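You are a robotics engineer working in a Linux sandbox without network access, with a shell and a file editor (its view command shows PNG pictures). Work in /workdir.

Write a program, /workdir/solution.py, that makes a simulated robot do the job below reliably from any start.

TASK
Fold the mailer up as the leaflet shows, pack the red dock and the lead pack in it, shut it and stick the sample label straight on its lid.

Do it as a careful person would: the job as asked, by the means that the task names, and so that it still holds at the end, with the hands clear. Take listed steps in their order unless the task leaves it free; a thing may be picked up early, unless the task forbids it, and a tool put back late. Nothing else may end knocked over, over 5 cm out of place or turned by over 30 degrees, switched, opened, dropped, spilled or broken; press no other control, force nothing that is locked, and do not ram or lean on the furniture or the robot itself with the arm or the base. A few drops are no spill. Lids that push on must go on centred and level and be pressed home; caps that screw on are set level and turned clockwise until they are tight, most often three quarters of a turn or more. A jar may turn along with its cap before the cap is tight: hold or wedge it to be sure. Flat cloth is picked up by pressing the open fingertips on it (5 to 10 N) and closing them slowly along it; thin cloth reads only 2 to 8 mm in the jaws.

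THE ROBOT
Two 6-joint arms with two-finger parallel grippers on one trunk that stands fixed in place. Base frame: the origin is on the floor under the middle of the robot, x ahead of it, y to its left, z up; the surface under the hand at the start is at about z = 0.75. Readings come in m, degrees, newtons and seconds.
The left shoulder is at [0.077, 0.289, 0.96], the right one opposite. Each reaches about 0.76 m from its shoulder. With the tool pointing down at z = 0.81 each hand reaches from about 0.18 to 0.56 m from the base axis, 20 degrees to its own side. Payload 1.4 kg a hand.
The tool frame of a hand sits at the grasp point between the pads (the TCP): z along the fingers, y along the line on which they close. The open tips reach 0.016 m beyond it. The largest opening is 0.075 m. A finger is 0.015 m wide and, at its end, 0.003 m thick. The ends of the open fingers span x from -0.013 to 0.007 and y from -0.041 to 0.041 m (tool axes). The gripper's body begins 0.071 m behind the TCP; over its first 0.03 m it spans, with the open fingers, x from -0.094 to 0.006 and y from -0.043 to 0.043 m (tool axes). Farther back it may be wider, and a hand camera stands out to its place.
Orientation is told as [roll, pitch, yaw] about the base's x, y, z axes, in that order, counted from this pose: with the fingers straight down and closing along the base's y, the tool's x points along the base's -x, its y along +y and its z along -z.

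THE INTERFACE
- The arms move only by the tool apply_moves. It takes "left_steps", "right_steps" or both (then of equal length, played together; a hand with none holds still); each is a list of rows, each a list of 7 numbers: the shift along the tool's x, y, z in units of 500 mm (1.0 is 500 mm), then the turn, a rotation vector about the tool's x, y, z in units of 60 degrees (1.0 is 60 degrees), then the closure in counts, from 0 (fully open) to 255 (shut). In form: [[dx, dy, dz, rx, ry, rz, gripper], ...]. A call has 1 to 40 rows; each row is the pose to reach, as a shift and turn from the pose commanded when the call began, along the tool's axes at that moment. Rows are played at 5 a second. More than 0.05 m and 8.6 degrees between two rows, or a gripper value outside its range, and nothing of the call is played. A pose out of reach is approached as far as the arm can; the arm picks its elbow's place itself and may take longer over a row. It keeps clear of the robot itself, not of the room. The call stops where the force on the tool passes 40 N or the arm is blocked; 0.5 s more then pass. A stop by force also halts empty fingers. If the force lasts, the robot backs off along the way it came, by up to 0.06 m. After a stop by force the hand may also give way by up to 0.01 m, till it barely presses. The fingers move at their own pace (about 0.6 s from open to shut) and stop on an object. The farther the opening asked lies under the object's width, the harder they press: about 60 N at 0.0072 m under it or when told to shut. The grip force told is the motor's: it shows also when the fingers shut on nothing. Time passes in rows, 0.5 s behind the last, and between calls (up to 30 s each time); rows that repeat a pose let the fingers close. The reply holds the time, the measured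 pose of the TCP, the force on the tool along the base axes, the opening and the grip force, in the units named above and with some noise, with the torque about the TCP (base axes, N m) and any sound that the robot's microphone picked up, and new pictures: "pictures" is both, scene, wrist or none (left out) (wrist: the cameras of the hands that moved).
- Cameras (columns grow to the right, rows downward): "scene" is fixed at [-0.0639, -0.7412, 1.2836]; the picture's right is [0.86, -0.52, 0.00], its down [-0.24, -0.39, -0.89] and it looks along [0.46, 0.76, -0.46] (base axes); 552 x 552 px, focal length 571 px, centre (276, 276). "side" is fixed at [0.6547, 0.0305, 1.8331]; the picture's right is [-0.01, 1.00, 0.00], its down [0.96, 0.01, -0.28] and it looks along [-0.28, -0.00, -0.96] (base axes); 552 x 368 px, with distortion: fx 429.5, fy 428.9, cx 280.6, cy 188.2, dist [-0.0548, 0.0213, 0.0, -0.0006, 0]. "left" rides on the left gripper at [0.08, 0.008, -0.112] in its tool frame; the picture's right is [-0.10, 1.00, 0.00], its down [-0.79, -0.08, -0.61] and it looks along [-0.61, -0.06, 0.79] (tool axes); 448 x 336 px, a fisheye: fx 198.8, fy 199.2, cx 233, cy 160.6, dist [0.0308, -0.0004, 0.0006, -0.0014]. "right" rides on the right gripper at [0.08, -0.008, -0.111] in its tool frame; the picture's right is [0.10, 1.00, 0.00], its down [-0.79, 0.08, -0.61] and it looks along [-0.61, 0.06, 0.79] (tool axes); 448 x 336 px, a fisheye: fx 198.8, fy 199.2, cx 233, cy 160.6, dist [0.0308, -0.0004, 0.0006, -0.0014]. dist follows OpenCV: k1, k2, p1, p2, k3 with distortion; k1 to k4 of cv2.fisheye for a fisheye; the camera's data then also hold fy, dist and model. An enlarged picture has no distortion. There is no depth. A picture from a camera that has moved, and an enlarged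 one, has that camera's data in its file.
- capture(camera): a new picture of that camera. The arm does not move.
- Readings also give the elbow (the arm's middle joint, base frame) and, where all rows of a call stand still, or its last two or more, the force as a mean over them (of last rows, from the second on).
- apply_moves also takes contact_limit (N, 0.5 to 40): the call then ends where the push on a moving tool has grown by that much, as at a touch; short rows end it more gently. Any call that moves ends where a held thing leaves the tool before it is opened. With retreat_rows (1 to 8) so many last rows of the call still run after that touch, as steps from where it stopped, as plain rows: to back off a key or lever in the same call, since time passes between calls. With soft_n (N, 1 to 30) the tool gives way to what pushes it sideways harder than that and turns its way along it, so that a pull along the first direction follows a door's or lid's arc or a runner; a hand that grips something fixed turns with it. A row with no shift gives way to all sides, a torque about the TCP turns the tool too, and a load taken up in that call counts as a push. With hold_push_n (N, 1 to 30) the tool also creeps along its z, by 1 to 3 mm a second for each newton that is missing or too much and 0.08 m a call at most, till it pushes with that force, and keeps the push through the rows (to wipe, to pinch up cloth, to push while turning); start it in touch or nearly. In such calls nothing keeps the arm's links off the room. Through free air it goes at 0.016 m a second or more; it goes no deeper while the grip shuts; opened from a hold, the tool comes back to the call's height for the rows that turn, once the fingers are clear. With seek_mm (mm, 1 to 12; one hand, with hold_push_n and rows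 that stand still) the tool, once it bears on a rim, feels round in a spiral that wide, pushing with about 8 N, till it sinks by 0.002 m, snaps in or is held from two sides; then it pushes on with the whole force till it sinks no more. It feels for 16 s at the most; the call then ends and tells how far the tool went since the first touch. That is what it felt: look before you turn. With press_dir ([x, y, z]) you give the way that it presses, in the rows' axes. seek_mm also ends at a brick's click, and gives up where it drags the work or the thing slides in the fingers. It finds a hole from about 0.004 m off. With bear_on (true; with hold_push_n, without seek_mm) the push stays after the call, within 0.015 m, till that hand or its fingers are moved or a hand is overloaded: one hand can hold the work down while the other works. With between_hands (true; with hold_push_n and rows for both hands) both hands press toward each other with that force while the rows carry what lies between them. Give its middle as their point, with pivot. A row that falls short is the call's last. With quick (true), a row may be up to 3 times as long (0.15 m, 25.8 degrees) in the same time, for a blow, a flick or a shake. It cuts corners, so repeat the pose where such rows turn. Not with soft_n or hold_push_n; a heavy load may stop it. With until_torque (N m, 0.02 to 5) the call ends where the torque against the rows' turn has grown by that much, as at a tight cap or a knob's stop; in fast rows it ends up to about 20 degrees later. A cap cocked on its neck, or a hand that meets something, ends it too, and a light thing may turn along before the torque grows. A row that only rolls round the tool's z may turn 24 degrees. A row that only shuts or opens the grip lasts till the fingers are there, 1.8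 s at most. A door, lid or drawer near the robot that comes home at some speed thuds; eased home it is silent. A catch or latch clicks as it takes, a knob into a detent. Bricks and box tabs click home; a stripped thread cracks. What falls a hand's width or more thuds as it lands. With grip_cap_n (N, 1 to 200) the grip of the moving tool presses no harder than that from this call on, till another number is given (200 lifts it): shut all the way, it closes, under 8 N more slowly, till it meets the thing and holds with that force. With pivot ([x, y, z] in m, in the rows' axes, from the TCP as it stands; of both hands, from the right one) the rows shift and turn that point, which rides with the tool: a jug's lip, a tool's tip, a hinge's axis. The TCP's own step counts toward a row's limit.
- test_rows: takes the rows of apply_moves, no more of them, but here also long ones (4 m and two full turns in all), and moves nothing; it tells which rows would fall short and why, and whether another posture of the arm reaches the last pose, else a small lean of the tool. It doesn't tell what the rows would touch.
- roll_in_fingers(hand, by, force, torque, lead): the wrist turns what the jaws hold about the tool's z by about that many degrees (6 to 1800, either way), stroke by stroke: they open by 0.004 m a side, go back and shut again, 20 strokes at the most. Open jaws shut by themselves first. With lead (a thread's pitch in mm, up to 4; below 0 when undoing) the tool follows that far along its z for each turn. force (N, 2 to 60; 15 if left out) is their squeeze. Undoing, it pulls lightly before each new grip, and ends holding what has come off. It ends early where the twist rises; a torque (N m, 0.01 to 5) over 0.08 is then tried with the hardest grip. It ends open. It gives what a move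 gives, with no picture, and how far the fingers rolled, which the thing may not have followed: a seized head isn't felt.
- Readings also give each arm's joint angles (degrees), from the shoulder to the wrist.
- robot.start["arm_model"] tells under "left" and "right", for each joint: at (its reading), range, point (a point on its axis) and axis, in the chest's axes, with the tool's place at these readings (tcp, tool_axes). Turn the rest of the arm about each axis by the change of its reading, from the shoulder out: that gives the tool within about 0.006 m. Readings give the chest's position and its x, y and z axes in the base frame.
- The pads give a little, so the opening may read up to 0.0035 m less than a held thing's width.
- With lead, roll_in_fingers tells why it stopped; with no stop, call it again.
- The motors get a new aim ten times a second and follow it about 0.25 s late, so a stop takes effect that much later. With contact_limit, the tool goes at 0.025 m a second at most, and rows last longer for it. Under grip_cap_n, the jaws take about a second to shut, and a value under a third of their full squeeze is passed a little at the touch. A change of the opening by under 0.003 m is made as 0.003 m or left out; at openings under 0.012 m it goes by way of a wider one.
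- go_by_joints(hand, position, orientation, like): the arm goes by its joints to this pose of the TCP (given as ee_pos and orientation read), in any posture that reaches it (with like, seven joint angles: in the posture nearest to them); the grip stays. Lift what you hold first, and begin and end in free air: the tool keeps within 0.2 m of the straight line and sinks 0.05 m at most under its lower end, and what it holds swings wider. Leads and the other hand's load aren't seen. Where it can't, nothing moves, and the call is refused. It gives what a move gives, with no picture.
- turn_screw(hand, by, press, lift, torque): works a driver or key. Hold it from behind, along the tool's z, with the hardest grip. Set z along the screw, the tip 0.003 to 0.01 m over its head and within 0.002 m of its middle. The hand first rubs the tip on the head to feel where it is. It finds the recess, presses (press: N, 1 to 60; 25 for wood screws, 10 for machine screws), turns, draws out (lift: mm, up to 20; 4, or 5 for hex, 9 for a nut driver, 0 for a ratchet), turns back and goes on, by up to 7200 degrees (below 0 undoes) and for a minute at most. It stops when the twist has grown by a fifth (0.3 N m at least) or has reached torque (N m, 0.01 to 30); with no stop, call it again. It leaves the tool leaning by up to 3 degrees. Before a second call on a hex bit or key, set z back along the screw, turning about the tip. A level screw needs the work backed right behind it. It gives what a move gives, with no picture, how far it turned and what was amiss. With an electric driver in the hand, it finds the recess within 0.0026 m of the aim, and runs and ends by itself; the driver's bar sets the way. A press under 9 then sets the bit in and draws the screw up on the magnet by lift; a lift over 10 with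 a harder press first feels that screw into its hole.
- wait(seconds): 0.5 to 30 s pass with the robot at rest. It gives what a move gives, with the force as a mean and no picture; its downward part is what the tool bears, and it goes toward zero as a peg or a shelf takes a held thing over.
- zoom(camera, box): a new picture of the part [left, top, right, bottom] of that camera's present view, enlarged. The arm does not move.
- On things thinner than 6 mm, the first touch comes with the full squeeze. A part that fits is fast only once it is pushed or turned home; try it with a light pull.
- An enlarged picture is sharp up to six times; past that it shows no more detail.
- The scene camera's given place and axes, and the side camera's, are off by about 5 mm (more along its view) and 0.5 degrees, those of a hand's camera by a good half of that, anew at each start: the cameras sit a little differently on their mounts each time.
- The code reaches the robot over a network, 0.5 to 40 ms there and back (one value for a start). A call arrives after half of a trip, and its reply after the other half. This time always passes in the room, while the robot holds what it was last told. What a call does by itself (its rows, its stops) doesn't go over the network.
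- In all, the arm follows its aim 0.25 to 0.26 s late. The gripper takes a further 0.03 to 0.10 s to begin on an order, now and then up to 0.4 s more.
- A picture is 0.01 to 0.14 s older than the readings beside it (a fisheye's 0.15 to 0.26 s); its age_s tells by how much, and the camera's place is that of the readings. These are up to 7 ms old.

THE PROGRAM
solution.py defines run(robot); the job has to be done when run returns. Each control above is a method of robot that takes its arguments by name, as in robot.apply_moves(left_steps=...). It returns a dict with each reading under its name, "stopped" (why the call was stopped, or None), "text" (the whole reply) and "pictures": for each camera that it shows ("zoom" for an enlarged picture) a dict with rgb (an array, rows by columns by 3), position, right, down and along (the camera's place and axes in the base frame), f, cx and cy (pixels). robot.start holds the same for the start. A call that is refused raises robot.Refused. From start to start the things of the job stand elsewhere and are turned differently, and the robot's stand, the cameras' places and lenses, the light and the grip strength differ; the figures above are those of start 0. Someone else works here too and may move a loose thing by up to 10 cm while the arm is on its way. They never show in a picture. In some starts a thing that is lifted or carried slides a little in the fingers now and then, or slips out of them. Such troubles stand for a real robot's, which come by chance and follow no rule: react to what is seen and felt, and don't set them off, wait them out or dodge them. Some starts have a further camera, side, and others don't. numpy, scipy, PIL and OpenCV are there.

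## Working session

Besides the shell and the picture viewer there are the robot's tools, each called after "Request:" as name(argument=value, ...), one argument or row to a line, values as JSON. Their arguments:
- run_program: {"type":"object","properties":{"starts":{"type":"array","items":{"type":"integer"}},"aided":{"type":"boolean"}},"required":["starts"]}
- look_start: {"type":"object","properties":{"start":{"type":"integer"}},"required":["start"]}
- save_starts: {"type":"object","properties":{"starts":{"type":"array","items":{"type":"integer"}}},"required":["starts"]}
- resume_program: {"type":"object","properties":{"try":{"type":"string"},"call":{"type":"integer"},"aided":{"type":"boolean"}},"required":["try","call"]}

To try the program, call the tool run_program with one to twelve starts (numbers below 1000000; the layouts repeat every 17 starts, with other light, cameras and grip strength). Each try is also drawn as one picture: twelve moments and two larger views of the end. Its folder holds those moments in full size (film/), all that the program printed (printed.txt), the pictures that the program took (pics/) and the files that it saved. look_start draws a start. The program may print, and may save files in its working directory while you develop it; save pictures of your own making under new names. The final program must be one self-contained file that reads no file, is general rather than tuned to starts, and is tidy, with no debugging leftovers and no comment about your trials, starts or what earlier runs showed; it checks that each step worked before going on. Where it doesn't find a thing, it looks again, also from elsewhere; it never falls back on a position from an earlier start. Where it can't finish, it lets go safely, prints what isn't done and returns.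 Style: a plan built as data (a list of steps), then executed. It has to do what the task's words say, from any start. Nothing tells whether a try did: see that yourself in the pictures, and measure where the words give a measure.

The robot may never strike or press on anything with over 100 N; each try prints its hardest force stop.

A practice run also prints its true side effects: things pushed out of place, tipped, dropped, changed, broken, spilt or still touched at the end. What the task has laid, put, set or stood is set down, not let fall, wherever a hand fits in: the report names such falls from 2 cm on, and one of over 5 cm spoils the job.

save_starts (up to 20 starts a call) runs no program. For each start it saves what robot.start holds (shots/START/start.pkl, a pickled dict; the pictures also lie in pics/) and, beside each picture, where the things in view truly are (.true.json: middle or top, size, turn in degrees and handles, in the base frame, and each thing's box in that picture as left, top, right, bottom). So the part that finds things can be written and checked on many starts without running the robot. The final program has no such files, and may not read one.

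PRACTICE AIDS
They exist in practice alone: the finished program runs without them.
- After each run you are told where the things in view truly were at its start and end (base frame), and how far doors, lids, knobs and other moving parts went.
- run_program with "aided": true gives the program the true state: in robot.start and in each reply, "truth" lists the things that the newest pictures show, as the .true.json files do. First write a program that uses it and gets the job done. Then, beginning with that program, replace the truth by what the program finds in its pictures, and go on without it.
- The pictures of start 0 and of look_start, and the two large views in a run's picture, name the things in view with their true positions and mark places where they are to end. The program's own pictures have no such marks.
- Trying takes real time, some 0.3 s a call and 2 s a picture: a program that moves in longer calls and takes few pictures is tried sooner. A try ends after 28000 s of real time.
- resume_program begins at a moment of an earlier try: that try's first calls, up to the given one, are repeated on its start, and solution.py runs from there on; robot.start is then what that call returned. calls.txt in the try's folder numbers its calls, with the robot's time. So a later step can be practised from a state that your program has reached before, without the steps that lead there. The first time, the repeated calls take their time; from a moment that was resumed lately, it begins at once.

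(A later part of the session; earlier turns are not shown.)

```bash
cd /workdir && cat src/f_rig.py src/h_stroke.py
```

```text
# ---------------------------------------------------------------- motion
NO_PUSH = np.zeros(3)
LEANS = rot(unit(RANDOM.standard_normal((1500, 3))), np.linspace(0, 45, 1500))


class Arm:
    """One arm: its readings, its command, and how its true pose differs from what is read."""

    def __init__(self, hand, reading):
        self.hand, self.s = hand, SIDE[hand]
        self.offset, self.lean, self.mount = np.zeros(6), np.zeros(6), np.eye(4)
        self.opening, self.sent_opening, self.at_work, self.load = OPEN, OPEN, False, None
        self.update(reading)
        self.relax()

    def update(self, reading):
        h = self.hand
        self.told = pose(tool_axes(*reading[h + '_orientation']), reading[h + '_ee_pos']) @ TIP
        self.q = ik(h, self.told)
        self.width = reading[h + '_gripper_width']
        self.force = np.array(reading[h + '_contact_force'], float)

    def relax(self):
        """The command has become the measured pose."""
        self.command, self.aim, self.push, self.queue = self.q.copy(), self.q.copy(), NO_PUSH, np.zeros((0, 7))

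    def error(self, q, lean=0.0):
        return self.offset + SAG * gravity_load(self.hand, q) - BACKLASH * lean

    def true_pose(self, q, lean=0.0):
        return fk(self.hand, q + self.error(q, lean))

    @property
    def pose(self):
        return self.true_pose(self.q, self.lean)

    @property
    def goal(self):
        return self.true_pose(self.aim)

    def solve(self, T):
        """Joint readings at which the hand truly is at T."""
        q = ik(self.hand, T)
        return q - self.error(q)

    def within_reach(self, T, margin=8):
        """T, leaned about the fingertips no more than the arm needs, or None."""
        leaned = pose(LEANS @ T[:3, :3], T[:3, 3])
        fine = joint_margin(self.solve(leaned)) > margin
        return leaned[fine.argmax()] if fine.any() else None

    def bodies(self, T=None, opening=None, push=None):
        """The arm's balls where it truly is and where its command lies."""
        T, opening, push = (self.goal, self.opening, self.push) if T is None else (T, opening, push)
        q = self.solve(T)
        return arm_balls(self.hand, np.stack([ik(self.hand, T), q + give(self.hand, q, push)]), opening)

    def commands(self, q, openings, pushes):
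        """The joint command for each step of a way: led by friction and by the push."""
        leans, last = [], self.aim if self.push.any() or len(self.queue) else self.q
        for step in q:
            self.lean = np.clip(self.lean + (step - last) / np.radians(0.2), -1, 1)
            leans.append(self.lean)
            last = step
        self.aim, self.push, self.opening = q[-1], pushes[-1], openings[-1]
        return np.c_[q + (0.85 * FRICTION + BACKLASH) * np.array(leans) + give(self.hand, q, pushes), openings]

    def queued(self, count=0):
        """The last command sent and those that wait, the last one repeated till so many wait."""
        rows = np.r_[[[*self.command, self.sent_opening]], self.queue]
        return rows[np.minimum(np.arange(max(count + 1, len(rows))), len(rows) - 1)]

    def rows(self, count):
        """Takes so many commands off the queue, as rows."""
        commands, self.queue = self.queued(count)[1:count + 1], self.queue[count:]
        D = TIP @ inv(fk(self.hand, self.command)) @ fk(self.hand, commands[:, :6]) @ inv(TIP)
        self.command, self.sent_opening = commands[-1, :6], commands[-1, 6]
        closure = np.clip(255 * (1 - commands[:, 6] / OPEN), 0, 255)
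        return np.c_[D[:, :3, 3] / 0.5, np.degrees(log_rot(D[:, :3, :3])) / 60, closure].tolist()


def resample(values, counts):
    """Each stretch between two rows of values cut into so many steps."""
    return np.concatenate([np.linspace(a, b, n + 1)[1:] for a, b, n in zip(values, values[1:], counts)])


def steps_for(poses, step, turn):
    distance, angle = gap(poses[:-1], poses[1:])
    return np.ceil(np.maximum(np.maximum(distance / step, angle / turn), 1e-6)).astype(int)


class Rig:
    """Both arms, the cameras and the room."""

    def __init__(self, robot):
        self.robot, self.reply, self.room, self.clicks = robot, robot.start, Room(), 0
        self.arms = {hand: Arm(hand, robot.start) for hand in SIDE}
        self.left, self.right = self.arms.values()

    def other(self, arm):
        return self.right if arm is self.left else self.left

    def call(self, name, **arguments):
        reply = getattr(self.robot, name)(**arguments)
        if 'left_ee_pos' in reply:
            for line in reply['text'].split('\n'):  # DEV
                if line and not line.startswith(('t:', 'left_', 'right_', 'chest', 'left joints', 'right joints')):  # DEV
                    log('   !', self.robot.n, line[:170])  # DEV
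            self.reply = reply
            self.clicks += len(re.findall('heard:.*click', reply['text']))
            for arm in self.arms.values():
                arm.update(reply)
        return reply

    def enqueue(self, arm, commands):
        """Queues joint commands in rows that are short enough, as early as the other arm's queue leaves room for them."""
        other, commands = self.other(arm), np.r_[arm.queued()[-1:], commands]
        commands = resample(commands, steps_for(fk(arm.hand, commands[:, :6]) @ inv(TIP), 0.046, 8.2))
        start, theirs = len(arm.queue), other.queue[len(arm.queue):]
        if len(theirs):
            mine, theirs = arm_balls(arm.hand, commands[:, :6], commands[:, 6]), arm_balls(other.hand, theirs[:, :6], theirs[:, 6])
            apart = np.array([(norm(theirs[:, :, None] - balls) - RADII[:, None] - RADII).min((1, 2)) for balls in mine])
            row, their_row = np.nonzero(apart < np.minimum(0.03, apart[:, -1:] - 0.003))
            start += min(max(their_row - row + 3, default=0), len(theirs))
        arm.queue = np.r_[arm.queued(start)[1:], commands]

    def flush(self, **options):
        """Plays all that is queued. Card that gives way between the fingers ends a call and drops both commands, but not the move."""
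        while count := min(40, max(len(arm.queue) for arm in self.arms.values())):
            queues = {arm: arm.queued() for arm in self.arms.values()}
            reply = self.call('apply_moves', **{arm.hand + '_steps': arm.rows(count) for arm in queues if len(arm.queue)}, **options)
            if gave_way := re.search(r'row (\d+).*left the tool', reply['stopped'] or ''):
                for arm in queues:
                    arm.command, arm.queue = arm.q.copy(), arm.queue[:0]
                for arm, queue in queues.items():
                    self.enqueue(arm, queue[min(int(gave_way[1]), len(queue) - 1):])
            elif reply['stopped'] or 'out of reach' in reply['text']:
                self.relax()
                raise Trouble('a move fell short: %s' % (reply['stopped'] or 'out of reach'))

    def relax(self):
        """Sends each hand to where it is, so that its command is known again."""
        for hand, arm in self.arms.items():
            with contextlib.suppress(self.robot.Refused):
                self.call('go_by_joints', hand=hand, position=list(self.reply[hand + '_ee_pos']), orientation=list(self.reply[hand + '_orientation']))
            arm.relax()

    def wait(self, seconds):
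        self.flush()
        self.call('wait', seconds=seconds)

    def move(self, arm, poses, opening=None, push=NO_PUSH, step=0.028, turn=5.0):
        """Queues straight lines through the poses, leaning a little at the end of its reach."""
        poses = np.r_[[arm.goal], np.reshape(poses, (-1, 4, 4))]
        for k in np.nonzero(joint_margin(arm.solve(poses)) < 1.5)[0]:
            if k and (leaned := arm.within_reach(poses[k], 2.5)) is not None and gap(leaned, poses[k])[1] < 8:
                poses[k] = leaned
        extras = np.zeros((len(poses), 7))
        extras[0], extras[1:, 0], extras[1:, 1:] = [arm.opening, *wrench(arm.push)], arm.opening if opening is None else opening, wrench(push)
        change, swing = np.diff(extras, axis=0), np.degrees(abs(np.diff(arm.solve(poses), axis=0))).max(1)
        counts = np.ceil(np.max([steps_for(poses, step, turn), norm(change[:, 1:4] / [2.5, 2.5, 5.5]), abs(change[:, 0]) / 0.014, swing / 6], 0)).astype(int)
        q = arm.solve(np.concatenate([blend(A, B, np.arange(1, n + 1) / n) for A, B, n in zip(poses, poses[1:], counts)]))
        if joint_margin(q).min() < 1:
            raise Trouble('the %s hand cannot reach %s' % (arm.hand, np.round(poses[-1, :3, 3], 2)))
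        extras = resample(extras, counts)
        self.enqueue(arm, arm.commands(q, extras[:, 0], extras[:, 1:]))

    def travel(self, arm, T, opening=None, touching=()):
        """Queues a curve through free air to T that keeps the arm clear."""
        opening = arm.opening if opening is None else opening
        first, last, others = arm.aim, arm.solve(T), Sweep(self.other(arm).bodies())
        if joint_margin(last) < 1:
            raise Trouble('the %s hand cannot reach %s' % (arm.hand, np.round(T[:3, 3], 2)))
        scale = np.radians([12, 12, 15, 15, 15, 20])

        def curve(X, t):
            t = t[:, None]
            return first + (last - first) * t + 3 * t * (1 - t) * scale * ((1 - t) * X[:, None, :6] + t * X[:, None, 6:])

        def opening_at(t):
            return arm.opening + (opening - arm.opening) * np.clip(3 * t - 1, 0, 1)

        def tightness(X):
            t = (1 - np.cos(np.linspace(0, np.pi, 22))) / 2
            q = curve(X, t)
            balls = arm_balls(arm.hand, q + arm.error((first + last) / 2), opening_at(t))
            balls = balls.reshape(-1, *balls.shape[2:])
            tight = np.maximum(self.room.crowding(balls, touching=touching), others.crowding(balls)).reshape(len(X), -1)
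            tips = balls[:, 0].reshape(len(X), -1, 3)
            away = np.minimum(norm(tips - tips[:, :1]), norm(tips - tips[:, -1:]))
            loose = self.room.crowding(balls - np.clip(0.3 * away, 0, 0.02).reshape(-1, 1, 1) * EZ, touching=touching).reshape(len(X), -1)
            return np.maximum(np.maximum(tight, 0.6 * np.minimum(loose, 1.5)), strain(q))

        def cost(X):
            tight = tightness(X)
            return (tight ** 2).max(1) + (tight ** 2).mean(1) + 0.01 * (X ** 2).sum(1)
        x = np.zeros(12)
        straight = tightness(x[None])[0]
        if straight.max() > max(0.3, straight[0], straight[-1]) + 0.05:
            x = search(cost, 12, count=24, rounds=6)[1]
            if tightness(x[None]).max() > max(0.92, straight[0] + 0.1):
                raise Trouble('no way for the %s hand to %s' % (arm.hand, np.round(T[:3, 3], 2)))
        t = np.linspace(0, 1, 41)
        distance, angle = gap(*(lambda P: (P[:-1], P[1:]))(fk(arm.hand, curve(x[None], t)[0])))
        length = np.r_[0, np.cumsum(np.maximum(distance / 0.038, angle / 7.0) + 1e-6)]
        n = int(np.ceil(length[-1])) + 1
        even = np.arange(1, n + 1) / n
        t = np.interp(length[-1] * (even - 0.1 * np.sin(2 * np.pi * even) / np.pi), length, t)
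        self.enqueue(arm, arm.commands(curve(x[None], t)[0], opening_at(t), np.zeros((n, 3))))

    def free_pose(self, arm, T, others=None):
        """The pose nearest to T in which the arm has room, or None."""
        T = arm.within_reach(T)
        if T is None:
            return None
        others = others or Sweep(self.other(arm).bodies())

        def poses(X):
            return shift(0.02 * X[..., :3]) @ T @ pose(rv(0.2 * X[..., 3:]), np.zeros(3))

        def tightness(X):
            q = ik(arm.hand, poses(X))
            balls = arm_balls(arm.hand, q, OPEN)
            return np.max([strain(q - arm.offset), self.room.crowding(balls), others.crowding(balls)], 0)
        if tightness(np.zeros((1, 6))) < 0.4:
            return T
        x = search(lambda X: 30 * tightness(X) ** 2 + (X ** 2).sum(1), 6, count=30, rounds=5)[1]
        return poses(x) if tightness(x[None]) < 0.6 else None

    def rise(self, arm, height=0.05):
        """Draws the hand back along its fingers and upward."""
        T = arm.goal
        T = shift(height * unit(EZ - T[:3, 2])) @ T
        leaned = arm.within_reach(T, 3)
        self.move(arm, T if leaned is None else leaned, step=0.015)

    def clear_way(self, arm, bodies):
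        """Sends the arm toward its home if it stands where the other one is to go."""
        sweep = Sweep(bodies)
        if sweep.crowding(arm.bodies()).max() > 0:
            T = self.free_pose(arm, home_pose(arm), sweep)
            self.travel(arm, home_pose(arm) if T is None else T)

    def grip(self, arm, opening, **options):
        self.move(arm, [arm.goal] * 3, opening, arm.push)
        self.flush(**options)

    def calm(self, arm):
        """Queues a rest that is long enough for a sharp picture."""
        self.move(arm, [arm.goal] * 3)

    def settle(self, arm, tolerance=0.0012, tries=3):
        """Nudges each joint until the hand is where it was sent."""
        self.flush()
        for _ in range(tries):
            if gap(arm.pose, arm.goal)[0] < tolerance:
                break
            miss = arm.aim + BACKLASH * arm.lean - arm.q
            onward = miss * arm.lean > 0
            back = ~onward & (np.abs(miss) > np.radians([0.3, 0.15, 0.17, 0.3, 0.4, 0.6]))
            arm.lean = np.where(back, np.sign(miss), arm.lean)
            lead = arm.command + miss * (onward | back) + back * (1.5 * FRICTION + 2 * BACKLASH) * arm.lean
            self.enqueue(arm, [[*lead, arm.opening]])
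            self.flush()

    def hand_view(self, arm, box=None):
        """A picture from a hand at rest, placed by the arm's true pose."""
        self.flush()
        if box is None:
            view = View(self.call('capture', camera=arm.hand)['pictures'][arm.hand])
        else:
            view = View(self.call('zoom', camera=arm.hand, box=list(box))['pictures']['zoom'])
        view.T = arm.pose @ arm.mount @ inv(arm.told) @ view.told
        return view


# ---------------------------------------------------------------- strokes
PAD, TIPS = mm(5.5, 0, 0), mm(5.5, 2.5, 0)       # half the size of a pad's end and of the shut fingertips


def key(point, axes, opening=SHUT, push=NO_PUSH, folds=None, finger=0, half=TIPS, toward=-EZ, against=None, share=0.0,
        back=0.0, moved=np.eye(4), step=0.008, ways=(), feel=()):
    """One moment of a stroke: the hand, turned like axes, has its fingertips at point.

    finger (1 or -1) means the inner end of one finger instead. Of a patch of that half size, the corner is meant that
    leads toward; against is a panel's slab that the fingers must stay behind. share blends the stroke's first and
    last free turn, back draws the hand back along its fingers, and moved then carries the whole pose along.
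    step is how far a row goes on the way there; ways are the directions in which the work holds the hand back,
    and feel those in which a touch tells where the work truly is."""
    return dict(point=np.array(point, float), axes=axes, opening=opening, push=wrench(push), folds=folds or {},
                finger=finger, half=half, toward=toward, against=against, share=share, back=back, moved=moved, step=step,
                ways=np.reshape(ways, (-1, 3)), feel=np.reshape(feel, (-1, 3)))


def overlap(k, R, p):
    """How far the fingers reach through the panel that they push."""
    balls = np.concatenate([(FINGER + [0, k['opening'] / 2, 0, 0]) * [1, s, 1, 1] for s in (1, -1) if s * k['finger'] >= 0])
    centres = apply(pose(R, p), balls[:, :3])
    beside = np.maximum((centres @ k['against'][:8, :3].T + k['against'][:8, 3]).max(-1) - 0.003, 0)
    return np.maximum(((centres - k['point']) @ k['toward'] + balls[:, 3] - 0.001 - 3 * beside).max(-1), 0)


class Stroke:
    """A hand's way, told in the frame of the work, with some freedom in how the hand is turned.

    It comes through free air, meets the work, works and leaves: four lists of keys.
    freedom holds rotation vectors (degrees) for its beginning and its end; slide holds shifts of the whole way."""

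    def __init__(self, arm, frame, parts, freedom, touching, slide=(), reach=0.03):
        self.arm, self.frame, self.keys, self.touching, self.reach = arm, frame, sum(parts, []), touching, reach
        self.meets, self.works, self.leaves, _ = np.cumsum([len(part) for part in parts])
        self.freedom = [np.radians(np.reshape(f, (-1, 3))) for f in freedom]
        self.slide = np.reshape(slide, (-1, 3))
        self.size = sum(map(len, self.freedom)) + len(self.slide)
        self.x, self.price = np.zeros(self.size), np.full(self.size, 0.03)
        self.openings = np.array([k['opening'] for k in self.keys])

    @property
    def pushes(self):
        return np.array([k['push'] for k in self.keys]) @ np.kron(np.eye(2), self.frame[:3, :3].T)

    def poses(self, X=None):
        if X is None:
            return self.poses(self.x[None])[:, 0]
        first, change, slide = np.split(2 * np.tanh(X / 2), np.cumsum([len(f) for f in self.freedom]), 1)
        first, poses = rv(first @ self.freedom[0]), []
        for k in self.keys:
            R = (rv(k['share'] * change @ self.freedom[1]) @ first if k['share'] else first) @ k['axes']
            corner = k['finger'] * k['opening'] / 2 * EY + k['half'] * np.tanh(8 * k['toward'] @ R)
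            p = k['point'] + slide @ self.slide - turned(R, corner)
            if k['against'] is not None:
                p = p - overlap(k, R, p)[:, None] * k['toward']
            poses.append(self.frame @ k['moved'] @ pose(R, p - k['back'] * R[..., 2]))
        return np.array(poses)

    def play(self, rig, first, last=None):
        part = slice(first, last)
        if self.keys[part]:
            steps = np.array([k['step'] for k in self.keys[part]])
            rig.move(self.arm, self.poses()[part], self.openings[part], self.pushes[part], steps, 5.0)

    def come(self, rig):
        rig.travel(self.arm, self.poses()[0], self.openings[0])
        self.arm.at_work = True
        self.play(rig, 1, self.meets)

    def sight(self, rig):
        """Corrects the way by what the hand's own camera sees of the mailer."""
        rig.calm(self.arm)
        self.frame = inv(hand_error(rig, self.arm)) @ self.frame
        self.play(rig, self.meets - 1, self.meets)
        rig.settle(self.arm, 0.0025, 2)

    def meet(self, rig):
        arm = self.arm
        for n in range(self.meets, self.works):
            self.play(rig, n, n + 1)
            feel = self.keys[n]['feel'] @ self.frame[:3, :3].T
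            for _ in range(3 * len(feel)):
                rig.flush()
                short = np.clip(feel @ (arm.pose - arm.goal)[:3, 3], -0.005, 0.005)
                self.frame = shift(short @ feel) @ self.frame
                log('    feel', (short * 1e3).round(1))  # DEV
                if short.min() > -0.001 or len(feel) > 1:
                    break
                self.play(rig, n, n + 1)

    def begin(self, rig):
        if self.tight > 0.9:
            why(self, rig.room)  # DEV
            raise NoRoom('there is no room for the %s hand' % self.arm.hand)
        self.come(rig)
        self.sight(rig)
        self.meet(rig)

    def work(self, rig):
        """Plays key by key, pushing on harder where the hand is held back. False if the hand lost its way."""
        arm, poses, extra = self.arm, self.poses(), np.zeros(3)
        for n in range(self.works, self.leaves):
            k = self.keys[n]
            ways = k['ways'] @ self.frame[:3, :3].T
            extra = ways @ extra @ ways
            for _ in range(3 if n == self.leaves - 1 else 1):
                rig.move(arm, poses[n], k['opening'], self.pushes[n] + wrench(extra), k['step'], 5.0)
                rig.flush()
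                miss = (arm.goal - arm.pose)[:3, 3]
                log('    ', n, '@%d' % rig.robot.n, (miss @ self.frame[:3, :3] * 1e3).round(), (ways @ extra).round(1), ang(rig, *k['folds']), [round(a) for a in k['folds'].values() if np.ndim(a) == 0], ang(rig, *WATCH), 'w', round(arm.width * 1e3), round(k['opening'] * 1e3))  # DEV
                snap(rig)  # DEV
                if norm(miss) > 0.025:
                    return False
                leads = give(arm.hand, arm.aim, ways)
                extra = np.clip(ways @ extra + 0.8 * np.linalg.solve(leads * STIFFNESS @ leads.T, ways @ miss), -5, 5) @ ways
                if norm(ways @ miss) < 0.003:
                    break
        return True

    def leave(self, rig):
        if self.arm.at_work:
            self.play(rig, self.leaves)
        self.arm.at_work = False

    def bodies(self):
        return self.arm.bodies(self.poses(), self.openings, self.pushes)

    def tightness(self, X, room, others=None, weight=1.0, moves=None):
        """How tight the way is at each key: 0 with room to spare, 1 at a touch or a joint's stop."""
        arm, tight = self.arm, []
        for n, (k, T, push) in enumerate(zip(self.keys, self.poses(X), self.pushes)):
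            q = ik(arm.hand, T if moves is None else moves @ T)
            balls, led = arm_balls(arm.hand, q, k['opening']), q - arm.offset + give(arm.hand, q, push)
            touching = self.touching if self.meets <= n < len(self.keys) - 1 else ()
            leading = arm_balls(arm.hand, led, k['opening']) if push.any() else balls
            parts = [room.crowding(balls, k['folds'], touching, self.reach, moves), strain(q - arm.offset), strain(led), near_trunk(leading)]
            if k['against'] is None:
                parts.append(1 - T[:, :3, 2] @ (self.frame @ k['moved'])[:3, :3] @ k['toward'] / 0.15)
            if others is not None:
                parts.append(weight * others.crowding(balls))
                if push.any():
                    parts.append(weight * others.crowding(leading))
            tight.append(np.max(parts, 0))
        return np.array(tight)

    def choose(self, room, others=None, weight=1.0, spread=1.0):
        """Picks the free turns that leave the most room; others is the other arm's sweep."""
        def cost(X):
            tight = self.tightness(X, room, others, weight) ** 2
            return tight.max(0) + 0.3 * tight.mean(0) + X ** 2 @ self.price
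        self.cost, self.x = search(cost, self.size, self.x, count=40, rounds=5, spread=spread)
        self.tight = self.tightness(self.x[None], room, others).max()
        return self


def best_of(strokes, room, others=None):
    return min((s.choose(room, others) for s in strokes), key=lambda s: s.cost)


def plan_pair(room, strokes, holds):
    """The best stroke of one hand together with a hold of the other."""
    pairs, strokes = [], sorted((s.choose(room) for s in strokes), key=lambda s: s.cost)
    for attempt in range(4):
        for stroke in map(copy.copy, strokes):
            if pairs and stroke.cost > pairs[0][0] - 0.05:
                break
            hold = holds(stroke)
            if attempt % 2:
                stroke.choose(room, Sweep(hold.choose(room).bodies()), 0.2)
            for weight in (0.3, 1.0):
                hold.choose(room, Sweep(stroke.bodies()), weight, 0.8)
                stroke.choose(room, Sweep(hold.bodies()), weight, 0.7)
                if hold.tight < 0.3:
                    break
            hold.tight = hold.tightness(hold.x[None], room, Sweep(stroke.bodies())).max()
            pairs = sorted(pairs + [(stroke.cost + hold.cost, stroke, hold)], key=lambda pair: pair[0])
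        _, stroke, hold = pairs[0]
        if not 0.5 + 0.1 * attempt < max(stroke.tight, hold.tight) < 2.5 - 0.5 * attempt:
            break
    log('   plan', stroke.arm.hand, attempt, round(stroke.tight, 2), stroke.x.round(1), round(hold.tight, 2), hold.x.round(1))  # DEV
    return stroke, hold
```

```bash
cd /workdir && cat src/p_plan.py exp/dev.py exp/k1.py exp/m1.py mk.sh dr.sh sum.sh rolls.py; cat src/e_room.py
```

```text
# ---------------------------------------------------------------- the plan
# A step is tried till what its check has seen shows it done. Within a stage, a step that has come undone is done again.
Step = namedtuple('Step', 'stage name act arguments done tries check', defaults=[look])


def bent(*names, by):
    return lambda room: max(room.folds[name] for name in names) > by


def ears_begun(room, end):
    return max(room.folds[end + ' ear ' + side] for side in SIDE) > 25


def front_stands(room):
    return room.folds['front'] > (68 if room.folds['back'] > 20 else 78) or ears_begun(room, 'front')


def back_stands(room):
    return room.folds['back'] > 66 or ears_begun(room, 'back')


def folded_in(end, side):
    return lambda room: room.folds['%s ear %s' % (end, side)] > (76 if room.folds['outer ' + side] < 20 else 60)


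def kinked(side):
    return lambda room: room.folds['top ' + side] + room.folds['inner ' + side] > 14


def upright(end):
    return lambda room: room.folds[end] > 83 or room.tried['straighten the %s wall' % end] > 0 or room.clicked


def locked(side):
    return lambda room: side in room.clicked


def packed(name):
    return lambda room: name in room.packed


PLAN = [
    Step('setup', 'find the blank', calibrate, (), lambda room: room.M is not None, 3, survey),
    Step('walls', 'raise the front wall', raise_front, (), bent('front', by=35), 14),
    Step('walls', 'set the front wall upright', overfold_front, (), front_stands, 6),
    Step('walls', 'lift a wing', lift_wing, (), bent('wing left', 'wing right', 'back', by=26), 14),
    Step('walls', 'raise the back wall', raise_back, (), back_stands, 7),
    *[Step('walls', 'fold in the %s %s ear' % (side, end), fold_ear, (end, side), folded_in(end, side), 7) for end in ('back', 'front') for side in SIDE],
    *[step for side in SIDE for step in (
        Step('walls', 'kink the %s flap' % side, kink_side, (side,), kinked(side), 10),
        *[Step('walls', 'straighten the %s wall' % end, right_wall, (end,), upright(end), 3) for end in ('front', 'back')],
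        Step('walls', 'roll in the %s wall' % side, roll_side, (side,), locked(side), 4))],
    Step('flaps', 'bend the tuck', bend_tuck, (), bent('tuck', by=62), 4),
    *[step for side in SIDE for step in (
        Step('flaps', 'bend the %s wing' % side, bend_wing, (side,), bent('wing ' + side, by=30), 4),
        Step('flaps', 'crease the %s wing' % side, crease_wing, (side,), bent('wing ' + side, by=84), 4))],
    Step('placing', 'place the mailer', place_mailer, (), lambda room: room.placed or room.carried >= 2, 3),
    *[Step('packing', 'pack the ' + name, pack, (name,), packed(name), 6, look_inside) for name in LOADS],
    Step('lid', 'stand the lid up', stand_lid, (), bent('lid', by=-8), 3),
    Step('lid', 'shut the lid', shut_lid, (), bent('lid', by=84), 3, look_at_lid),
    Step('label', 'stick the label on', stick_label, (), lambda room: room.label is not None, 4, look_at_label),
    Step('label', 'press the label down', press_label, (), lambda room: room.pressed and room.folds['lid'] > 86, 3, look_at_label),
]


def let_go(rig):
    """Draws both hands back from whatever they work on."""
    for arm in rig.arms.values():
        if arm.at_work:
            with contextlib.suppress(Trouble):
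                draw_back(rig, arm)


def execute(rig, plan):
    room = rig.room
    for stage in dict.fromkeys(step.stage for step in plan):
        room.carried = 0
        while step := next((step for step in plan if step.stage == stage and not step.done(room)), None):
            if room.tried[step.name] >= step.tries:
                raise Trouble('could not ' + step.name)
            carried = room.carried
            STEP[0] = step.name; log('##', step.name)  # DEV
            try:
                step.act(rig, *step.arguments)
            except Trouble as trouble:
                log('TROUBLE', trouble)  # DEV
                let_go(rig)
            room.tried[step.name] += room.carried <= carried
            step.check(rig)
import pickle, os
np.set_printoptions(precision=3, suppress=True, linewidth=170)
def save(name,img): cv2.imwrite(name+'.png',np.ascontiguousarray(img[...,::-1]))
def fzoom(rig,cn,p,rad,name=None):
    V=rig.fixed[cn]
    u,v=V.project(p);k=V.f[0]*rad/np.linalg.norm(p-V.T[:3,3]);a=V.size[0]/V.size[1]
    r=rig.call('zoom',camera=cn,box=[int(max(0,u-k*a)),int(max(0,v-k)),int(min(V.size[0],u+k*a)),int(min(V.size[1],v+k))])
    if name: save(name,r['pictures']['zoom']['rgb'])
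    return r
SHORT={'front wall':'front','back wall':'back','lid':'lid','tuck flap':'tuck'}
for _s in SIDE:
    SHORT.update({_s+' front ear':'front ear '+_s,_s+' back ear':'back ear '+_s,_s+' lid wing':'wing '+_s,_s+' outer wall':'outer '+_s,_s+' wall top':'top '+_s,_s+' inner wall':'inner '+_s})
def tfolds(r):
    return {SHORT.get(t['name'][7:],t['name']):t['now'] for t in r.get('truth',[]) if 'now' in t and t['name'].startswith('mailer')}
def tM(r):
    for t in r.get('truth',[]):
        if t['name']=='mailer': return t['centre'],t['yaw']+90,t['tilt']
def abbr(k): return ''.join(w[0] for w in k.split()).upper() if ' ' in k else k
def tstr(r): return ' '.join('%s=%.0f'%(abbr(k),v) for k,v in sorted(tfolds(r).items()) if abs(v)>0.7)+' M=%s'%(tM(r),)
SEEN={};LASTM=[None];FRESH=[{}]
class Counted:
    def __init__(s,robot,n=0): s.robot=robot;s.n=n;s.last='';s.start=robot.start;s.Refused=robot.Refused
    def __getattr__(s,k):
        f=getattr(s.robot,k)
        def g(**kw):
            s.n+=1;s.last=k;r=f(**kw);SEEN.update(tfolds(r));FRESH[0]={**({} if k=='apply_moves' else FRESH[0]),**tfolds(r)};LASTM[0]=true_M(r) if true_M(r) is not None else LASTM[0]
            return r
        return g
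def state_of(rig,extra={}):
    rest={k:v for k,v in rig.__dict__.items() if k not in('robot','reply','arms','left','right','room','fixed')}
    fixed={k:{n:x for n,x in v.__dict__.items() if n not in('rgb','smooth')} for k,v in getattr(rig,'fixed',{}).items()}
    return pickle.dumps((rig.robot.n,{h:a.__dict__ for h,a in rig.arms.items()},fixed,extra,rig.room.__dict__,rest))
AUTO={};_call=Rig.call
def _logged(rig,name,**kw):
    r=_call(rig,name,**kw)
    if 'left_ee_pos' in r: AUTO[rig.robot.n]=state_of(rig)
    return r
Rig.call=_logged
def checkpoint(rig,name,**extra):
    rig.flush()
    if rig.robot.last not in('apply_moves','wait'): rig.wait(0.5)
    open('ck_%s.pkl'%name,'wb').write(state_of(rig,extra))
    log('CK',name,'call',rig.robot.n)
def load_state(path):
    if '@' in path: d,n=path.split('@');return pickle.loads(pickle.load(open('/workdir/runs/%s/auto.pkl'%d,'rb'))[int(n)])
    return pickle.load(open('/workdir/runs/'+path,'rb'))
def restore(robot,path):
    if ',' in path: path=min(path.split(','),key=lambda p:sum(norm(a['told'][:3,3]-robot.start[h+'_ee_pos']) for h,a in load_state(p)[1].items()))
    n,arms,fixed,extra,room,rest=load_state(path)
    rig=Rig(Counted(robot,n));rig.room.__dict__.update(room);rig.__dict__.update(rest)
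    rig.room.packed=set(rig.room.packed)
    for h in arms: rig.arms[h].__dict__.update(arms[h])
    rig.fixed={}
    for k,d in fixed.items(): v=View.__new__(View);v.__dict__=d;rig.fixed[k]=v
    return rig,extra
def true_M(r):
    T={t['name']:t for t in r.get('truth',[])}
    if 'mailer' not in T: return None
    c=T['mailer']['centre'];yaws=[T['mailer']['yaw']+90]
    for n,o in(('front wall',90),('back wall',-90),('left outer wall',0),('right outer wall',180)):
        if 'mailer '+n in T: a=T['mailer '+n]['axis'];yaws.append(yaws[0]+wrap(np.degrees(np.arctan2(a[1],a[0]))-o-yaws[0]))
    return flat_pose(c[0],c[1],np.mean(yaws))
def true_look(rig,expect={}):
    """aided stand-in for the cameras"""
    rig.flush();r=rig.reply if SEEN else rig.call('capture',camera='scene')
    if not r.get('truth'): rig.room.folds.update(expect);return
    f=SEEN;M=LASTM[0]
    rig.room.folds.update({**{k:0 for k in PANELS if k!="floor"},**rig.room.folds,**f})
    if M is not None:
        if not hasattr(rig,'tfix'): rig.tfix=inv(M)@rig.room.M;rig.tworld=rig.room.M@inv(M)
        rig.room.M=rig.tworld@M
    log('== @%d t%.0f'%(rig.robot.n,rig.reply['t']),' '.join('%s=%.0f'%(abbr(k),v) for k,v in sorted(rig.room.folds.items()) if abs(v)>1.5),'M',(rig.room.M[:2,3]*1e3).round(),round(float(yaw_of(rig.room.M)),1))
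def hand_pose(p,fingers,camera):
    z=unit(fingers);x=unit(np.asarray(camera,float)-z*(z@np.asarray(camera,float)))
    return pose(np.array([x,np.cross(z,x),z]).T,mm(*p))
def at(T,p): return pose(T[:3,:3],mm(*p))
def rel(M,a): return ((inv(M)@a.pose)[:3,3]*1e3).round(1)
WATCH=[]
def layout(i):
    import json,glob
    return {t['name']:t for f in glob.glob('/workdir/shots/%d/pics/*.true.json'%i) for t in json.load(open(f))['things']}
def true_things(rig):
    if "feeder" in rig.room.things: return
    """dev: obstacles of a start from the saved truth"""
    L=[layout(i) for i in range(17)]
    T=min(L,key=lambda T:norm(rig.room.M[:2,3]-T['mailer']['centre'][:2])+0.002*abs(yaw_of(rig.room.M)-T['mailer']['yaw']-90) if 'mailer' in T else 9)
    for n,m in(('red dock','dock'),('lead pack','pack'),('sample tray','tray'),('sample label','label')):
        if n in T: t=T[n];rig.room.things[m]=block(getattr(rig,'tworld',np.eye(4))@flat_pose(*t['centre'][:2],t['yaw']),*t['size'][:2],0,t['foot_top_z'][1]-TABLE_Z)
    t=T['sample label'];y=wrap(t['yaw']+90-yaw_of(rig.room.M),180)+yaw_of(rig.room.M)
    rig.room.things['feeder']=block(getattr(rig,'tworld',np.eye(4))@flat_pose(*t['centre'][:2],y)@shift(mm(40,0,0)),0.115,0.105,0,0.075)
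def home(rig):
    for a in rig.arms.values():
        if gap(a.goal,home_pose(a))[0]>0.01: rig.travel(a,home_pose(a))
def ang(rig,*names): f=SEEN;return '/'.join('%.0f'%f.get(n,-99) for n in names)
def why(st,room,others=None):
    """dev: tightness per key and kind"""
    arm=st.arm;log('why',arm.hand,st.x.round(1))
    for n,(k,T,push) in enumerate(zip(st.keys,st.poses(st.x[None]),st.pushes)):
        q=ik(arm.hand,T);b=arm_balls(arm.hand,q,k['opening']);led=q-arm.offset+give(arm.hand,q,push)
        tc=st.touching if st.meets<=n<len(st.keys)-1 else ();c=room.crowding(b,k['folds'],tc,st.reach)[0];w=''
        if c>0.4:
            bb=np.repeat(b,len(RADII),0);bb[~np.eye(len(RADII),dtype=bool)]=[0.4,0,2];cc=room.crowding(bb,k['folds'],tc,st.reach);j=cc.argmax();w='ball%d@%s'%(j,(apply(inv(room.M),b[0,j])*1e3).round())
        s=max(strain(q-arm.offset)[0],strain(led)[0]);o=others.crowding(b)[0] if others else 0
        if max(c,s,o)>0.4: log('  key',n,'room %.1f %s strain %.1f %s other %.1f'%(c,w,s,np.degrees(q[0]).round() if s>0.4 else '',o))
def log(*a):
    with open('log.txt','a') as f: print(*a,file=f)
def _one_thread():
    import ctypes
    cv2.setNumThreads(1)
        for f in('scipy_openblas_set_num_threads64_','scipy_openblas_set_num_threads','openblas_set_num_threads64_','openblas_set_num_threads'):
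            if hasattr(ctypes.CDLL(l),f): getattr(ctypes.CDLL(l),f)(1)
_one_thread()
def run(robot):
    import traceback
    try: main(robot)
    except Exception: log(''.join(l for l in traceback.format_exc().splitlines(True) if not l.strip().startswith(('~','^')))[-500:])
    pickle.dump(AUTO,open('auto.pkl','wb'))
STEP=['']
def dump(rig,name,clues,**more):
    pickle.dump(dict(views=[dict(c.view.__dict__,smooth=None) for c in clues],balls=np.concatenate([arm_balls(a.hand,ik(a.hand,a.pose),a.width) for a in rig.arms.values()]),room=rig.room.__dict__,seen=dict(SEEN),fresh=set(FRESH[0]),trueM=LASTM[0],step=STEP[0],**more),open('%s_%03d.pkl'%(name,rig.robot.n),'wb'))
def report(rig,sure=0,n=0):
    rig.wait(0.5);F=rig.room.folds;assert rig.reply['t']<TMAX[0]
    log('== @%d t%.0f q%.2f/%d'%(rig.robot.n,rig.reply['t'],sure,n),' '.join('%s=%.0f'%(abbr(k),v)+('(%.0f%s)'%(SEEN[k],'' if k in FRESH[0] else '?') if abs(SEEN.get(k,v)-v)>2.5 else '') for k,v in sorted(F.items()) if abs(v)>1.5 or abs(SEEN.get(k,0))>2.5),'M',*(rig.room.M[:2,3]*1e3).round().astype(int),round(float(yaw_of(rig.room.M))))
FILM=[];FILMED=[''];TMAX=[1e9]
def snap(rig,name=None):
    for cam in FILM*any(w in STEP[0] for w in FILMED):
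        if cam in rig.fixed: fzoom(rig,cam,apply(rig.room.M,mm(40,0,70)),0.16,'f%03d_%s'%(rig.robot.n,cam))
        elif cam in SIDE: save('f%03d_%s'%(rig.robot.n,cam),rig.call('capture',camera=cam)['pictures'][cam]['rgb'])
def main(robot):
    rig=restore(robot,RESUME)[0] if RESUME else Rig(Counted(robot))
    WATCH[:]=['front','back'];FILM[:]=['scene'];FILMED[:]=['right back ear'];TMAX[0]=1500
    execute(rig,PLAN)
def main(robot):
    rig=restore(robot,RESUME)[0];room=rig.room
    WATCH[:]=['front','back'];FILM[:]=['scene'];FILMED[:]=['xx'];TMAX[0]=1500
    if room.worked:
        room.folds.update(zip(room.worked,(50,30,72)));look(rig)
    room.tried['roll in the right wall']=2
    execute(rig,[s for s in PLAN if s.stage=='walls'])
#!/bin/bash
# ./mk.sh exp/x.py [RUN@call] : library + dev helpers + experiment
cd /workdir; cat src/[a-x]_*.py exp/dev.py $1 > solution.py; echo "RESUME='$2'" >> solution.py; python3 -m py_compile solution.py
#!/bin/bash
# dr.sh exp ck : build and dry-run
./mk.sh $1 $2; rm -f /tmp/dry/log.txt; python3 dry.py $2; grep -v '^     \|offset' /tmp/dry/log.txt | tail -${3:-12} | cut -c1-150
#!/bin/bash
# sum.sh RUNPREFIX [n] : short form of the logs
for d in /workdir/runs/$1*; do echo "--- ${d##*/}"; grep -v '^    \|^   plan\|^   near\|^   place\|^  File\|^  key\|^why\|stops so far\|^fixed' $d/log.txt | python3 -c "
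import sys,re
s='';old={}
for l in sys.stdin:
    l=l.rstrip()
    if l.startswith('##'): s=l[3:].replace('the ','');continue
    if l.startswith('=='):
        out=[]
        for w in l.split()[1:]:
            m=re.match(r'(\w+)=(-?\d+)(\(.*\))?',w)
            if m:
                v=int(m[2])
                if abs(v-old.get(m[1],0))<3 and (not m[3] or '?' in m[3]): continue
                old[m[1]]=v
            out.append(w)
        print(s,*out)
    elif l: print(l)
" | tail -${2:-40} | cut -c1-170; done
import glob,re,sys
for run in sorted(sum((glob.glob('/workdir/runs/%s*'%p) for p in sys.argv[1:]),[])):
    txt=open(run+'/log.txt').read()
    for sec in re.split(r'^## ',txt,flags=re.M):
        if sec.startswith('roll in'):
            ks={}
            for m in re.finditer(r'^ +(\d+) @(\d+) \[(.*?)\] \[.*?\] (\S+) \[.*?\] (\S+) w (\d+)',sec,flags=re.M): ks.setdefault(int(m[1]),m)
            if 14 not in ks or 2 in ks and int(ks[2][2])<int(ks[14][2]): continue
            print(run[-11:].replace('_start',' '),sec[12],'@'+ks[4][2],*['%s'%ks[k][4].split('/',k>8)[-1] for k in(4,8,9,11,13,14,16,17,18) if k in ks],'|',ks[max(ks)][5],'miss',[int(float(v)) for v in ks[min(14,max(ks))][3].split()],'CLICK'*('click' in sec),'again'*('again' in sec),'STOP'*('its limit' in sec),'REACH'*('out of reach' in sec))
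# ---------------------------------------------------------------- room for the arms
def slab(outline, low, high):
    """The bounding planes of a convex outline that is thick from low to high."""
    corners = cv2.convexHull(np.float32(outline)[:, :2] * 1000)
    corners = cv2.approxPolyDP(corners, 1.5, True)[:, 0] / 1000
    sides = np.insert(ConvexHull(corners).equations, 2, 0, 1)
    return np.r_[np.resize(sides, (8, 4)), [[0, 0, 1, -high], [0, 0, -1, low]]]


def block(T, length, width, low, high):
    return slab(np.array([[1, 1], [1, -1], [-1, -1], [-1, 1]]) * [length / 2, width / 2], low, high) @ inv(T)


PANEL_SLABS = np.array([slab(outline, 0, CARD) for _, _, _, outline in PANELS.values()])
BODY = {'trunk': block(np.eye(4), 0.31, 0.94, 0.0, 0.925),
        **{hand + ' shoulder': block(shift([0.06, 0.3 * s, 0]), 0.11, 0.1, 0.9, 1.03) for hand, s in SIDE.items()}}
BENCH_CORNER, BENCH_CELL = np.array([0.0, -0.8, TABLE_Z]), 0.008
WANTED = np.clip(0.15 * FROM_TIP, 0.002, 0.015)


def slab_distances(slabs, points):
    d = np.float32(slabs.swapaxes(0, 1).reshape(-1, 4)) @ np.float32(np.insert(points.reshape(-1, 3), 3, 1, 1).T)
    d = d.reshape(10, len(slabs), *points.shape[:-1])
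    side, face = d[:8].max(0), d[8:].max(0)
    return np.hypot(np.maximum(side, 0), np.maximum(face, 0)) + np.minimum(np.maximum(side, face), 0)


class Room:
    """The mailer as it was last seen, and what else stands on the bench."""

    def __init__(self):
        self.M, self.folds, self.worked, self.tried = None, {}, {}, Counter()
        self.places, self.things, self.bench, self.unseen = {}, {}, None, BODY['trunk']
        self.clicked, self.packed, self.carried, self.wing_arm = set(), set(), 0, None
        self.placed, self.label, self.pressed = False, None, False

    def free_bench(self, points):
        return map_coordinates(self.bench, np.moveaxis((points - BENCH_CORNER) / BENCH_CELL, -1, 0)[:2], order=1, mode='nearest')

    def crowding(self, balls, folds=None, touching=(), reach=0.03, moves=None):
        """For each arm in a batch: 0 with room to spare, 1 where it touches something, more where it cuts into it.

        The last bit of the fingers may touch what is named in touching. moves shifts the mailer, for each arm anew."""
        names, slabs, near = ['bench', 'unseen', *BODY, *self.things], [], balls[:, :-4]
        d = [near[None, ..., 2] - TABLE_Z - CARD, slab_distances(np.array([self.unseen, *BODY.values(), *self.things.values()]), near)]
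        if self.M is not None:
            for k, (name, T) in enumerate(panel_poses(self.M, {**self.folds, **(folds or {})}).items()):
                if T[2, 2] < 0.999 or abs(T[2, 3] - TABLE_Z) > 0.002:
                    names.append(name)
                    slabs.append(PANEL_SLABS[k] @ inv(T))
        if slabs:
            d.append(slab_distances(np.array(slabs), near if moves is None else apply(inv(moves), near)))
        d = np.concatenate(d) - RADII[:-4]
        for k, name in enumerate(names):
            if name in touching:
                d[k][:, FROM_TIP[:-4] < (0.015 if name == 'bench' else reach)] = 1
        return np.maximum(1 - d.min(0) / WANTED[:-4], 0).max(1)


class Sweep:
    """The space that an arm takes up, as a grid of distances."""
    CELL, FAR = 0.008, 0.075

    def __init__(self, balls):
        balls = np.c_[balls.reshape(-1, 3), np.resize(RADII, balls.size // 3)]
        balls = balls[np.unique(np.round(balls / [0.004, 0.004, 0.004, 0.001]), axis=0, return_index=True)[1]]
        self.corner = balls[:, :3].min(0) - 0.135
        self.grid = np.full(np.ceil((balls[:, :3].max(0) + 0.135 - self.corner) / self.CELL).astype(int), self.FAR, np.float32)
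        for *centre, radius in balls:
            at, n = (centre - self.corner) / self.CELL, (radius + self.FAR) / self.CELL
            window = tuple(slice(int(c - n) + 1, int(c + n) + 1) for c in at)
            x, y, z = (np.float32((np.arange(w.start, w.stop) - c) * self.CELL) ** 2 for w, c in zip(window, at))
            np.minimum(self.grid[window], np.sqrt(x[:, None, None] + y[:, None] + z) - np.float32(radius), out=self.grid[window])

    def crowding(self, balls):
        d = map_coordinates(self.grid, np.moveaxis((balls - self.corner) / self.CELL, -1, 0), order=1, cval=self.FAR)
        return np.maximum(1 - ((d - RADII).min(-1) - 0.006) / 0.02, 0)


def near_trunk(balls):
    """0 for a hand that is well clear of the trunk, 1 where the robot would refuse the command."""
    hand = slice(len(RADII) - sum(map(len, LINKS.values())))
    return np.maximum(1.6 - (slab_distances(BODY['trunk'][None], balls[:, hand])[0] - RADII[hand]).min(1) / 0.018, 0)


def strain(q):
    """0 for joints well inside their range, 1 at a stop."""
    return np.maximum(1 - joint_margin(q) / 12, 0)
```

```bash
cd /workdir && for r in 077 078; do for d in runs/${r}*; do echo $d; grep -v "feel\|near" $d/log.txt | cut -c1-150 | tail -75; done; done
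```

```text
runs/077_start36
## roll in the right wall
   plan right 2 1.87 [ 0.1 -0.1  0. ] 0.63 [-0.4  0.6  0.7 -0.  -0.6]
   place 1.2 6.4 1.87 [0.398 0.008] 7
   plan left 0.0 [0.]
     6 @388 [-1.  7. -2.] [] -99 [] 91/88 w 2 0
     7 @389 [-2.  5. -2.] [] -99 [] 91/88 w 2 0
== @394 t653 q0.76/1 back=90 BEL=90 BER=87 front=90 FEL=90 FER=89 IL=90 IR=15 lid=-54 OL=90 TL=90 TR=2 WR=33 M 401 1 5
## roll in the right wall
   plan right 1 0.49 [0. 0. 0.] 0.56 [-0.5  0.8  0.8 -0.7 -1.2]
     4 @398 [-2. -1. -1.] [0. 0.] 8/15/38 [4, 12, 48] 91/88 w 0 0
     5 @399 [1. 1. 2.] [-0.1 -0.2] 30/12/32 [26, 12, 44] 91/88 w 0 0
     6 @400 [1. 2. 2.] [-0.   0.2] 56/11/30 [50, 12, 42] 91/88 w 30 30
     7 @401 [-0.  0. -1.] [0.1 0.7] 80/10/27 [72, 12, 42] 91/88 w 64 64
     8 @402 [-0.  1.  2.] [0.3 0.3] 90/16/36 [86, 12, 48] 91/88 w 64 64
     9 @403 [ 0. -2.  0.] [0.6] 90/27/49 [90, 12, 61] 91/88 w 58 58
     10 @404 [ 1. -2.  2.] [0.7] 90/29/68 [90, 12, 79] 91/88 w 51 52
     11 @405 [ 2. -2.  2.] [1.1] 90/28/90 [90, 12, 100] 91/88 w 45 46
     12 @406 [ 3. -1.  0.] [1.6] 90/26/115 [90, 12, 125] 91/88 w 34 36
     13 @407 [ 3. -3.  4.] [1.6] 90/24/135 [90, 32, 125] 91/88 w 26 26
     14 @408 [ 3. -5.  4.] [2.4] 90/53/126 [90, 55, 125] 91/88 w 6 2
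     15 @409 [ 4. -1.  5.] [] 90/52/127 [90, 90, 90] 91/88 w 12 12
     16 @410 [ 5. -0.  1.] [] 90/54/125 [90, 90, 90] 91/88 w 12 12
   ! 411 heard: click
     17 @411 [ 6. -0.  5.] [] 90/91/89 [90, 90, 90] 91/88 w 12 12
     18 @412 [12.  2. 11.] [] 90/91/89 [90, 90, 90] 91/89 w 12 12
== @419 t692 q0.77/1 back=90 BEL=90 BER=90 front=90 FEL=90 FER=90 IL=90 IR=90 lid=-55 OL=90 OR=90 TL=90 TR=90 WR=34 M 401 1 6
runs/078_start42
   ! 425 stops so far: 1, the hardest at 42 N
   ! 427 stops so far: 1, the hardest at 42 N
   ! 428 stops so far: 1, the hardest at 42 N
     2 @428 [ 3. -1.  0.] [0. 0.] 58/56/53 [56, 12, 97] 91/88 w 75 75
   ! 429 stops so far: 1, the hardest at 42 N
     3 @429 [ 4. -1.  1.] [-0.4  0.2] 74/56/53 [72, 12, 97] 91/88 w 75 75
   ! 430 stops so far: 1, the hardest at 42 N
     4 @430 [ 4. -0.  0.] [0.7] 90/56/53 [90, 12, 97] 91/88 w 75 75
   ! 431 stops so far: 1, the hardest at 42 N
     5 @431 [ 2. -1.  0.] [0.8] 90/56/53 [90, 12, 61] 91/88 w 58 58
   ! 432 stops so far: 1, the hardest at 42 N
     6 @432 [ 2. -0.  3.] [0.8] 90/56/53 [90, 12, 79] 91/88 w 51 52
   ! 433 stops so far: 1, the hardest at 42 N
     7 @433 [ 4. -1.  2.] [1.3] 90/59/55 [90, 12, 100] 91/88 w 46 46
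   ! 434 stops so far: 1, the hardest at 42 N
     8 @434 [3. 0. 0.] [1.7] 89/72/68 [90, 12, 125] 91/88 w 37 36
   ! 435 stops so far: 1, the hardest at 42 N
     9 @435 [ 3. -1. -0.] [1.8] 90/82/79 [90, 32, 125] 91/88 w 24 26
   ! 436 stops so far: 1, the hardest at 42 N
     10 @436 [ 3. -3. -1.] [1.7] 90/73/108 [90, 55, 125] 91/88 w 6 2
   ! 437 stops so far: 1, the hardest at 42 N
     11 @437 [ 1. -2. -1.] [] 90/74/102 [90, 90, 90] 91/88 w 12 12
   ! 438 stops so far: 1, the hardest at 42 N
     12 @438 [ 0. -1.  1.] [] 90/74/102 [90, 90, 90] 91/88 w 12 12
   ! 439 stops so far: 1, the hardest at 42 N
     13 @439 [ 3. -1.  5.] [] 90/74/102 [90, 90, 90] 91/88 w 12 12
   ! 440 stops so far: 1, the hardest at 42 N
     14 @440 [7. 0. 9.] [] 90/74/102 [90, 90, 90] 91/88 w 12 12
   ! 441 stops so far: 1, the hardest at 42 N
   ! 442 stops so far: 1, the hardest at 42 N
   ! 443 stops so far: 1, the hardest at 42 N
   ! 447 stops so far: 1, the hardest at 42 N
== @447 t776 q0.72/1 back=90 BEL=90 BER=81(89) front=90 FEL=90 FER=79(90) IL=90(85) IR=133(103) lid=-56 OL=90 OR=89 TL=90(94) TR=37(74) tuck=-3 WR=36 
## roll in the right wall
   plan right 2 0.46 [0. 0. 0.] 0.66 [-0.3  0.9  0.4 -2.3 -0.9]
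   place 0.5 0.1 0.27 [ 0.395 -0.008] -2
   ! 448 stops so far: 1, the hardest at 42 N
   ! 450 stops so far: 1, the hardest at 42 N
   ! 451 stops so far: 1, the hardest at 42 N
   ! 452 stops so far: 1, the hardest at 42 N
     2 @452 [ 7. -1.  1.] [0.] 90/72/104 [90, 45, 125] 91/88 w 75 75
   ! 453 stops so far: 1, the hardest at 42 N
     3 @453 [ 4. -1.  2.] [0.2] 90/58/65 [90, 12, 61] 91/88 w 58 58
   ! 454 stops so far: 1, the hardest at 42 N
     4 @454 [ 5. -1.  3.] [0.5] 90/57/60 [90, 12, 79] 91/88 w 51 52
   ! 455 stops so far: 1, the hardest at 42 N
     5 @455 [ 5. -1.  3.] [1.1] 90/57/60 [90, 12, 100] 91/88 w 45 46
   ! 456 stops so far: 1, the hardest at 42 N
     6 @456 [ 5. -0.  1.] [1.6] 90/70/72 [90, 12, 125] 91/88 w 34 36
   ! 457 stops so far: 1, the hardest at 42 N
     7 @457 [ 3. -2.  1.] [1.7] 90/79/82 [90, 32, 125] 91/88 w 25 26
   ! 458 stops so far: 1, the hardest at 42 N
     8 @458 [ 2. -4. -1.] [1.8] 90/72/108 [90, 55, 125] 91/88 w 6 2
   ! 459 stops so far: 1, the hardest at 42 N
     9 @459 [ 1. -3. -0.] [] 90/74/103 [90, 90, 90] 91/88 w 12 12
   ! 460 stops so far: 1, the hardest at 42 N
     10 @460 [ 1. -3.  1.] [] 90/74/103 [90, 90, 90] 91/88 w 12 12
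   ! 461 stops so far: 1, the hardest at 42 N
     11 @461 [ 4. -1.  7.] [] 90/74/105 [90, 90, 90] 91/88 w 12 12
   ! 462 stops so far: 1, the hardest at 42 N
     12 @462 [ 8.  0. 10.] [] 90/74/105 [90, 90, 90] 91/88 w 12 12
   ! 463 stops so far: 1, the hardest at 42 N
   ! 464 stops so far: 1, the hardest at 42 N
   ! 465 stops so far: 1, the hardest at 42 N
   ! 469 stops so far: 1, the hardest at 42 N
== @469 t812 q0.73/1 back=90 BEL=90 BER=84(89?) front=90 FEL=90 FER=80(90) IL=90(85) IR=143(105) lid=-61 OL=90 OR=89 TL=90(94) TR=28(73) tuck=-4 WR=36
Traceback (most recent call last):
  File "solution.py", line 2632, in run
    try: main(robot)
  File "solution.py", line 2652, in main
    execute(rig,[s for s in PLAN if s.stage=='walls'])
  File "solution.py", line 2507, in execute
    raise Trouble('could not ' + step.name)
<run_path>.Trouble: could not roll in the right wall
```

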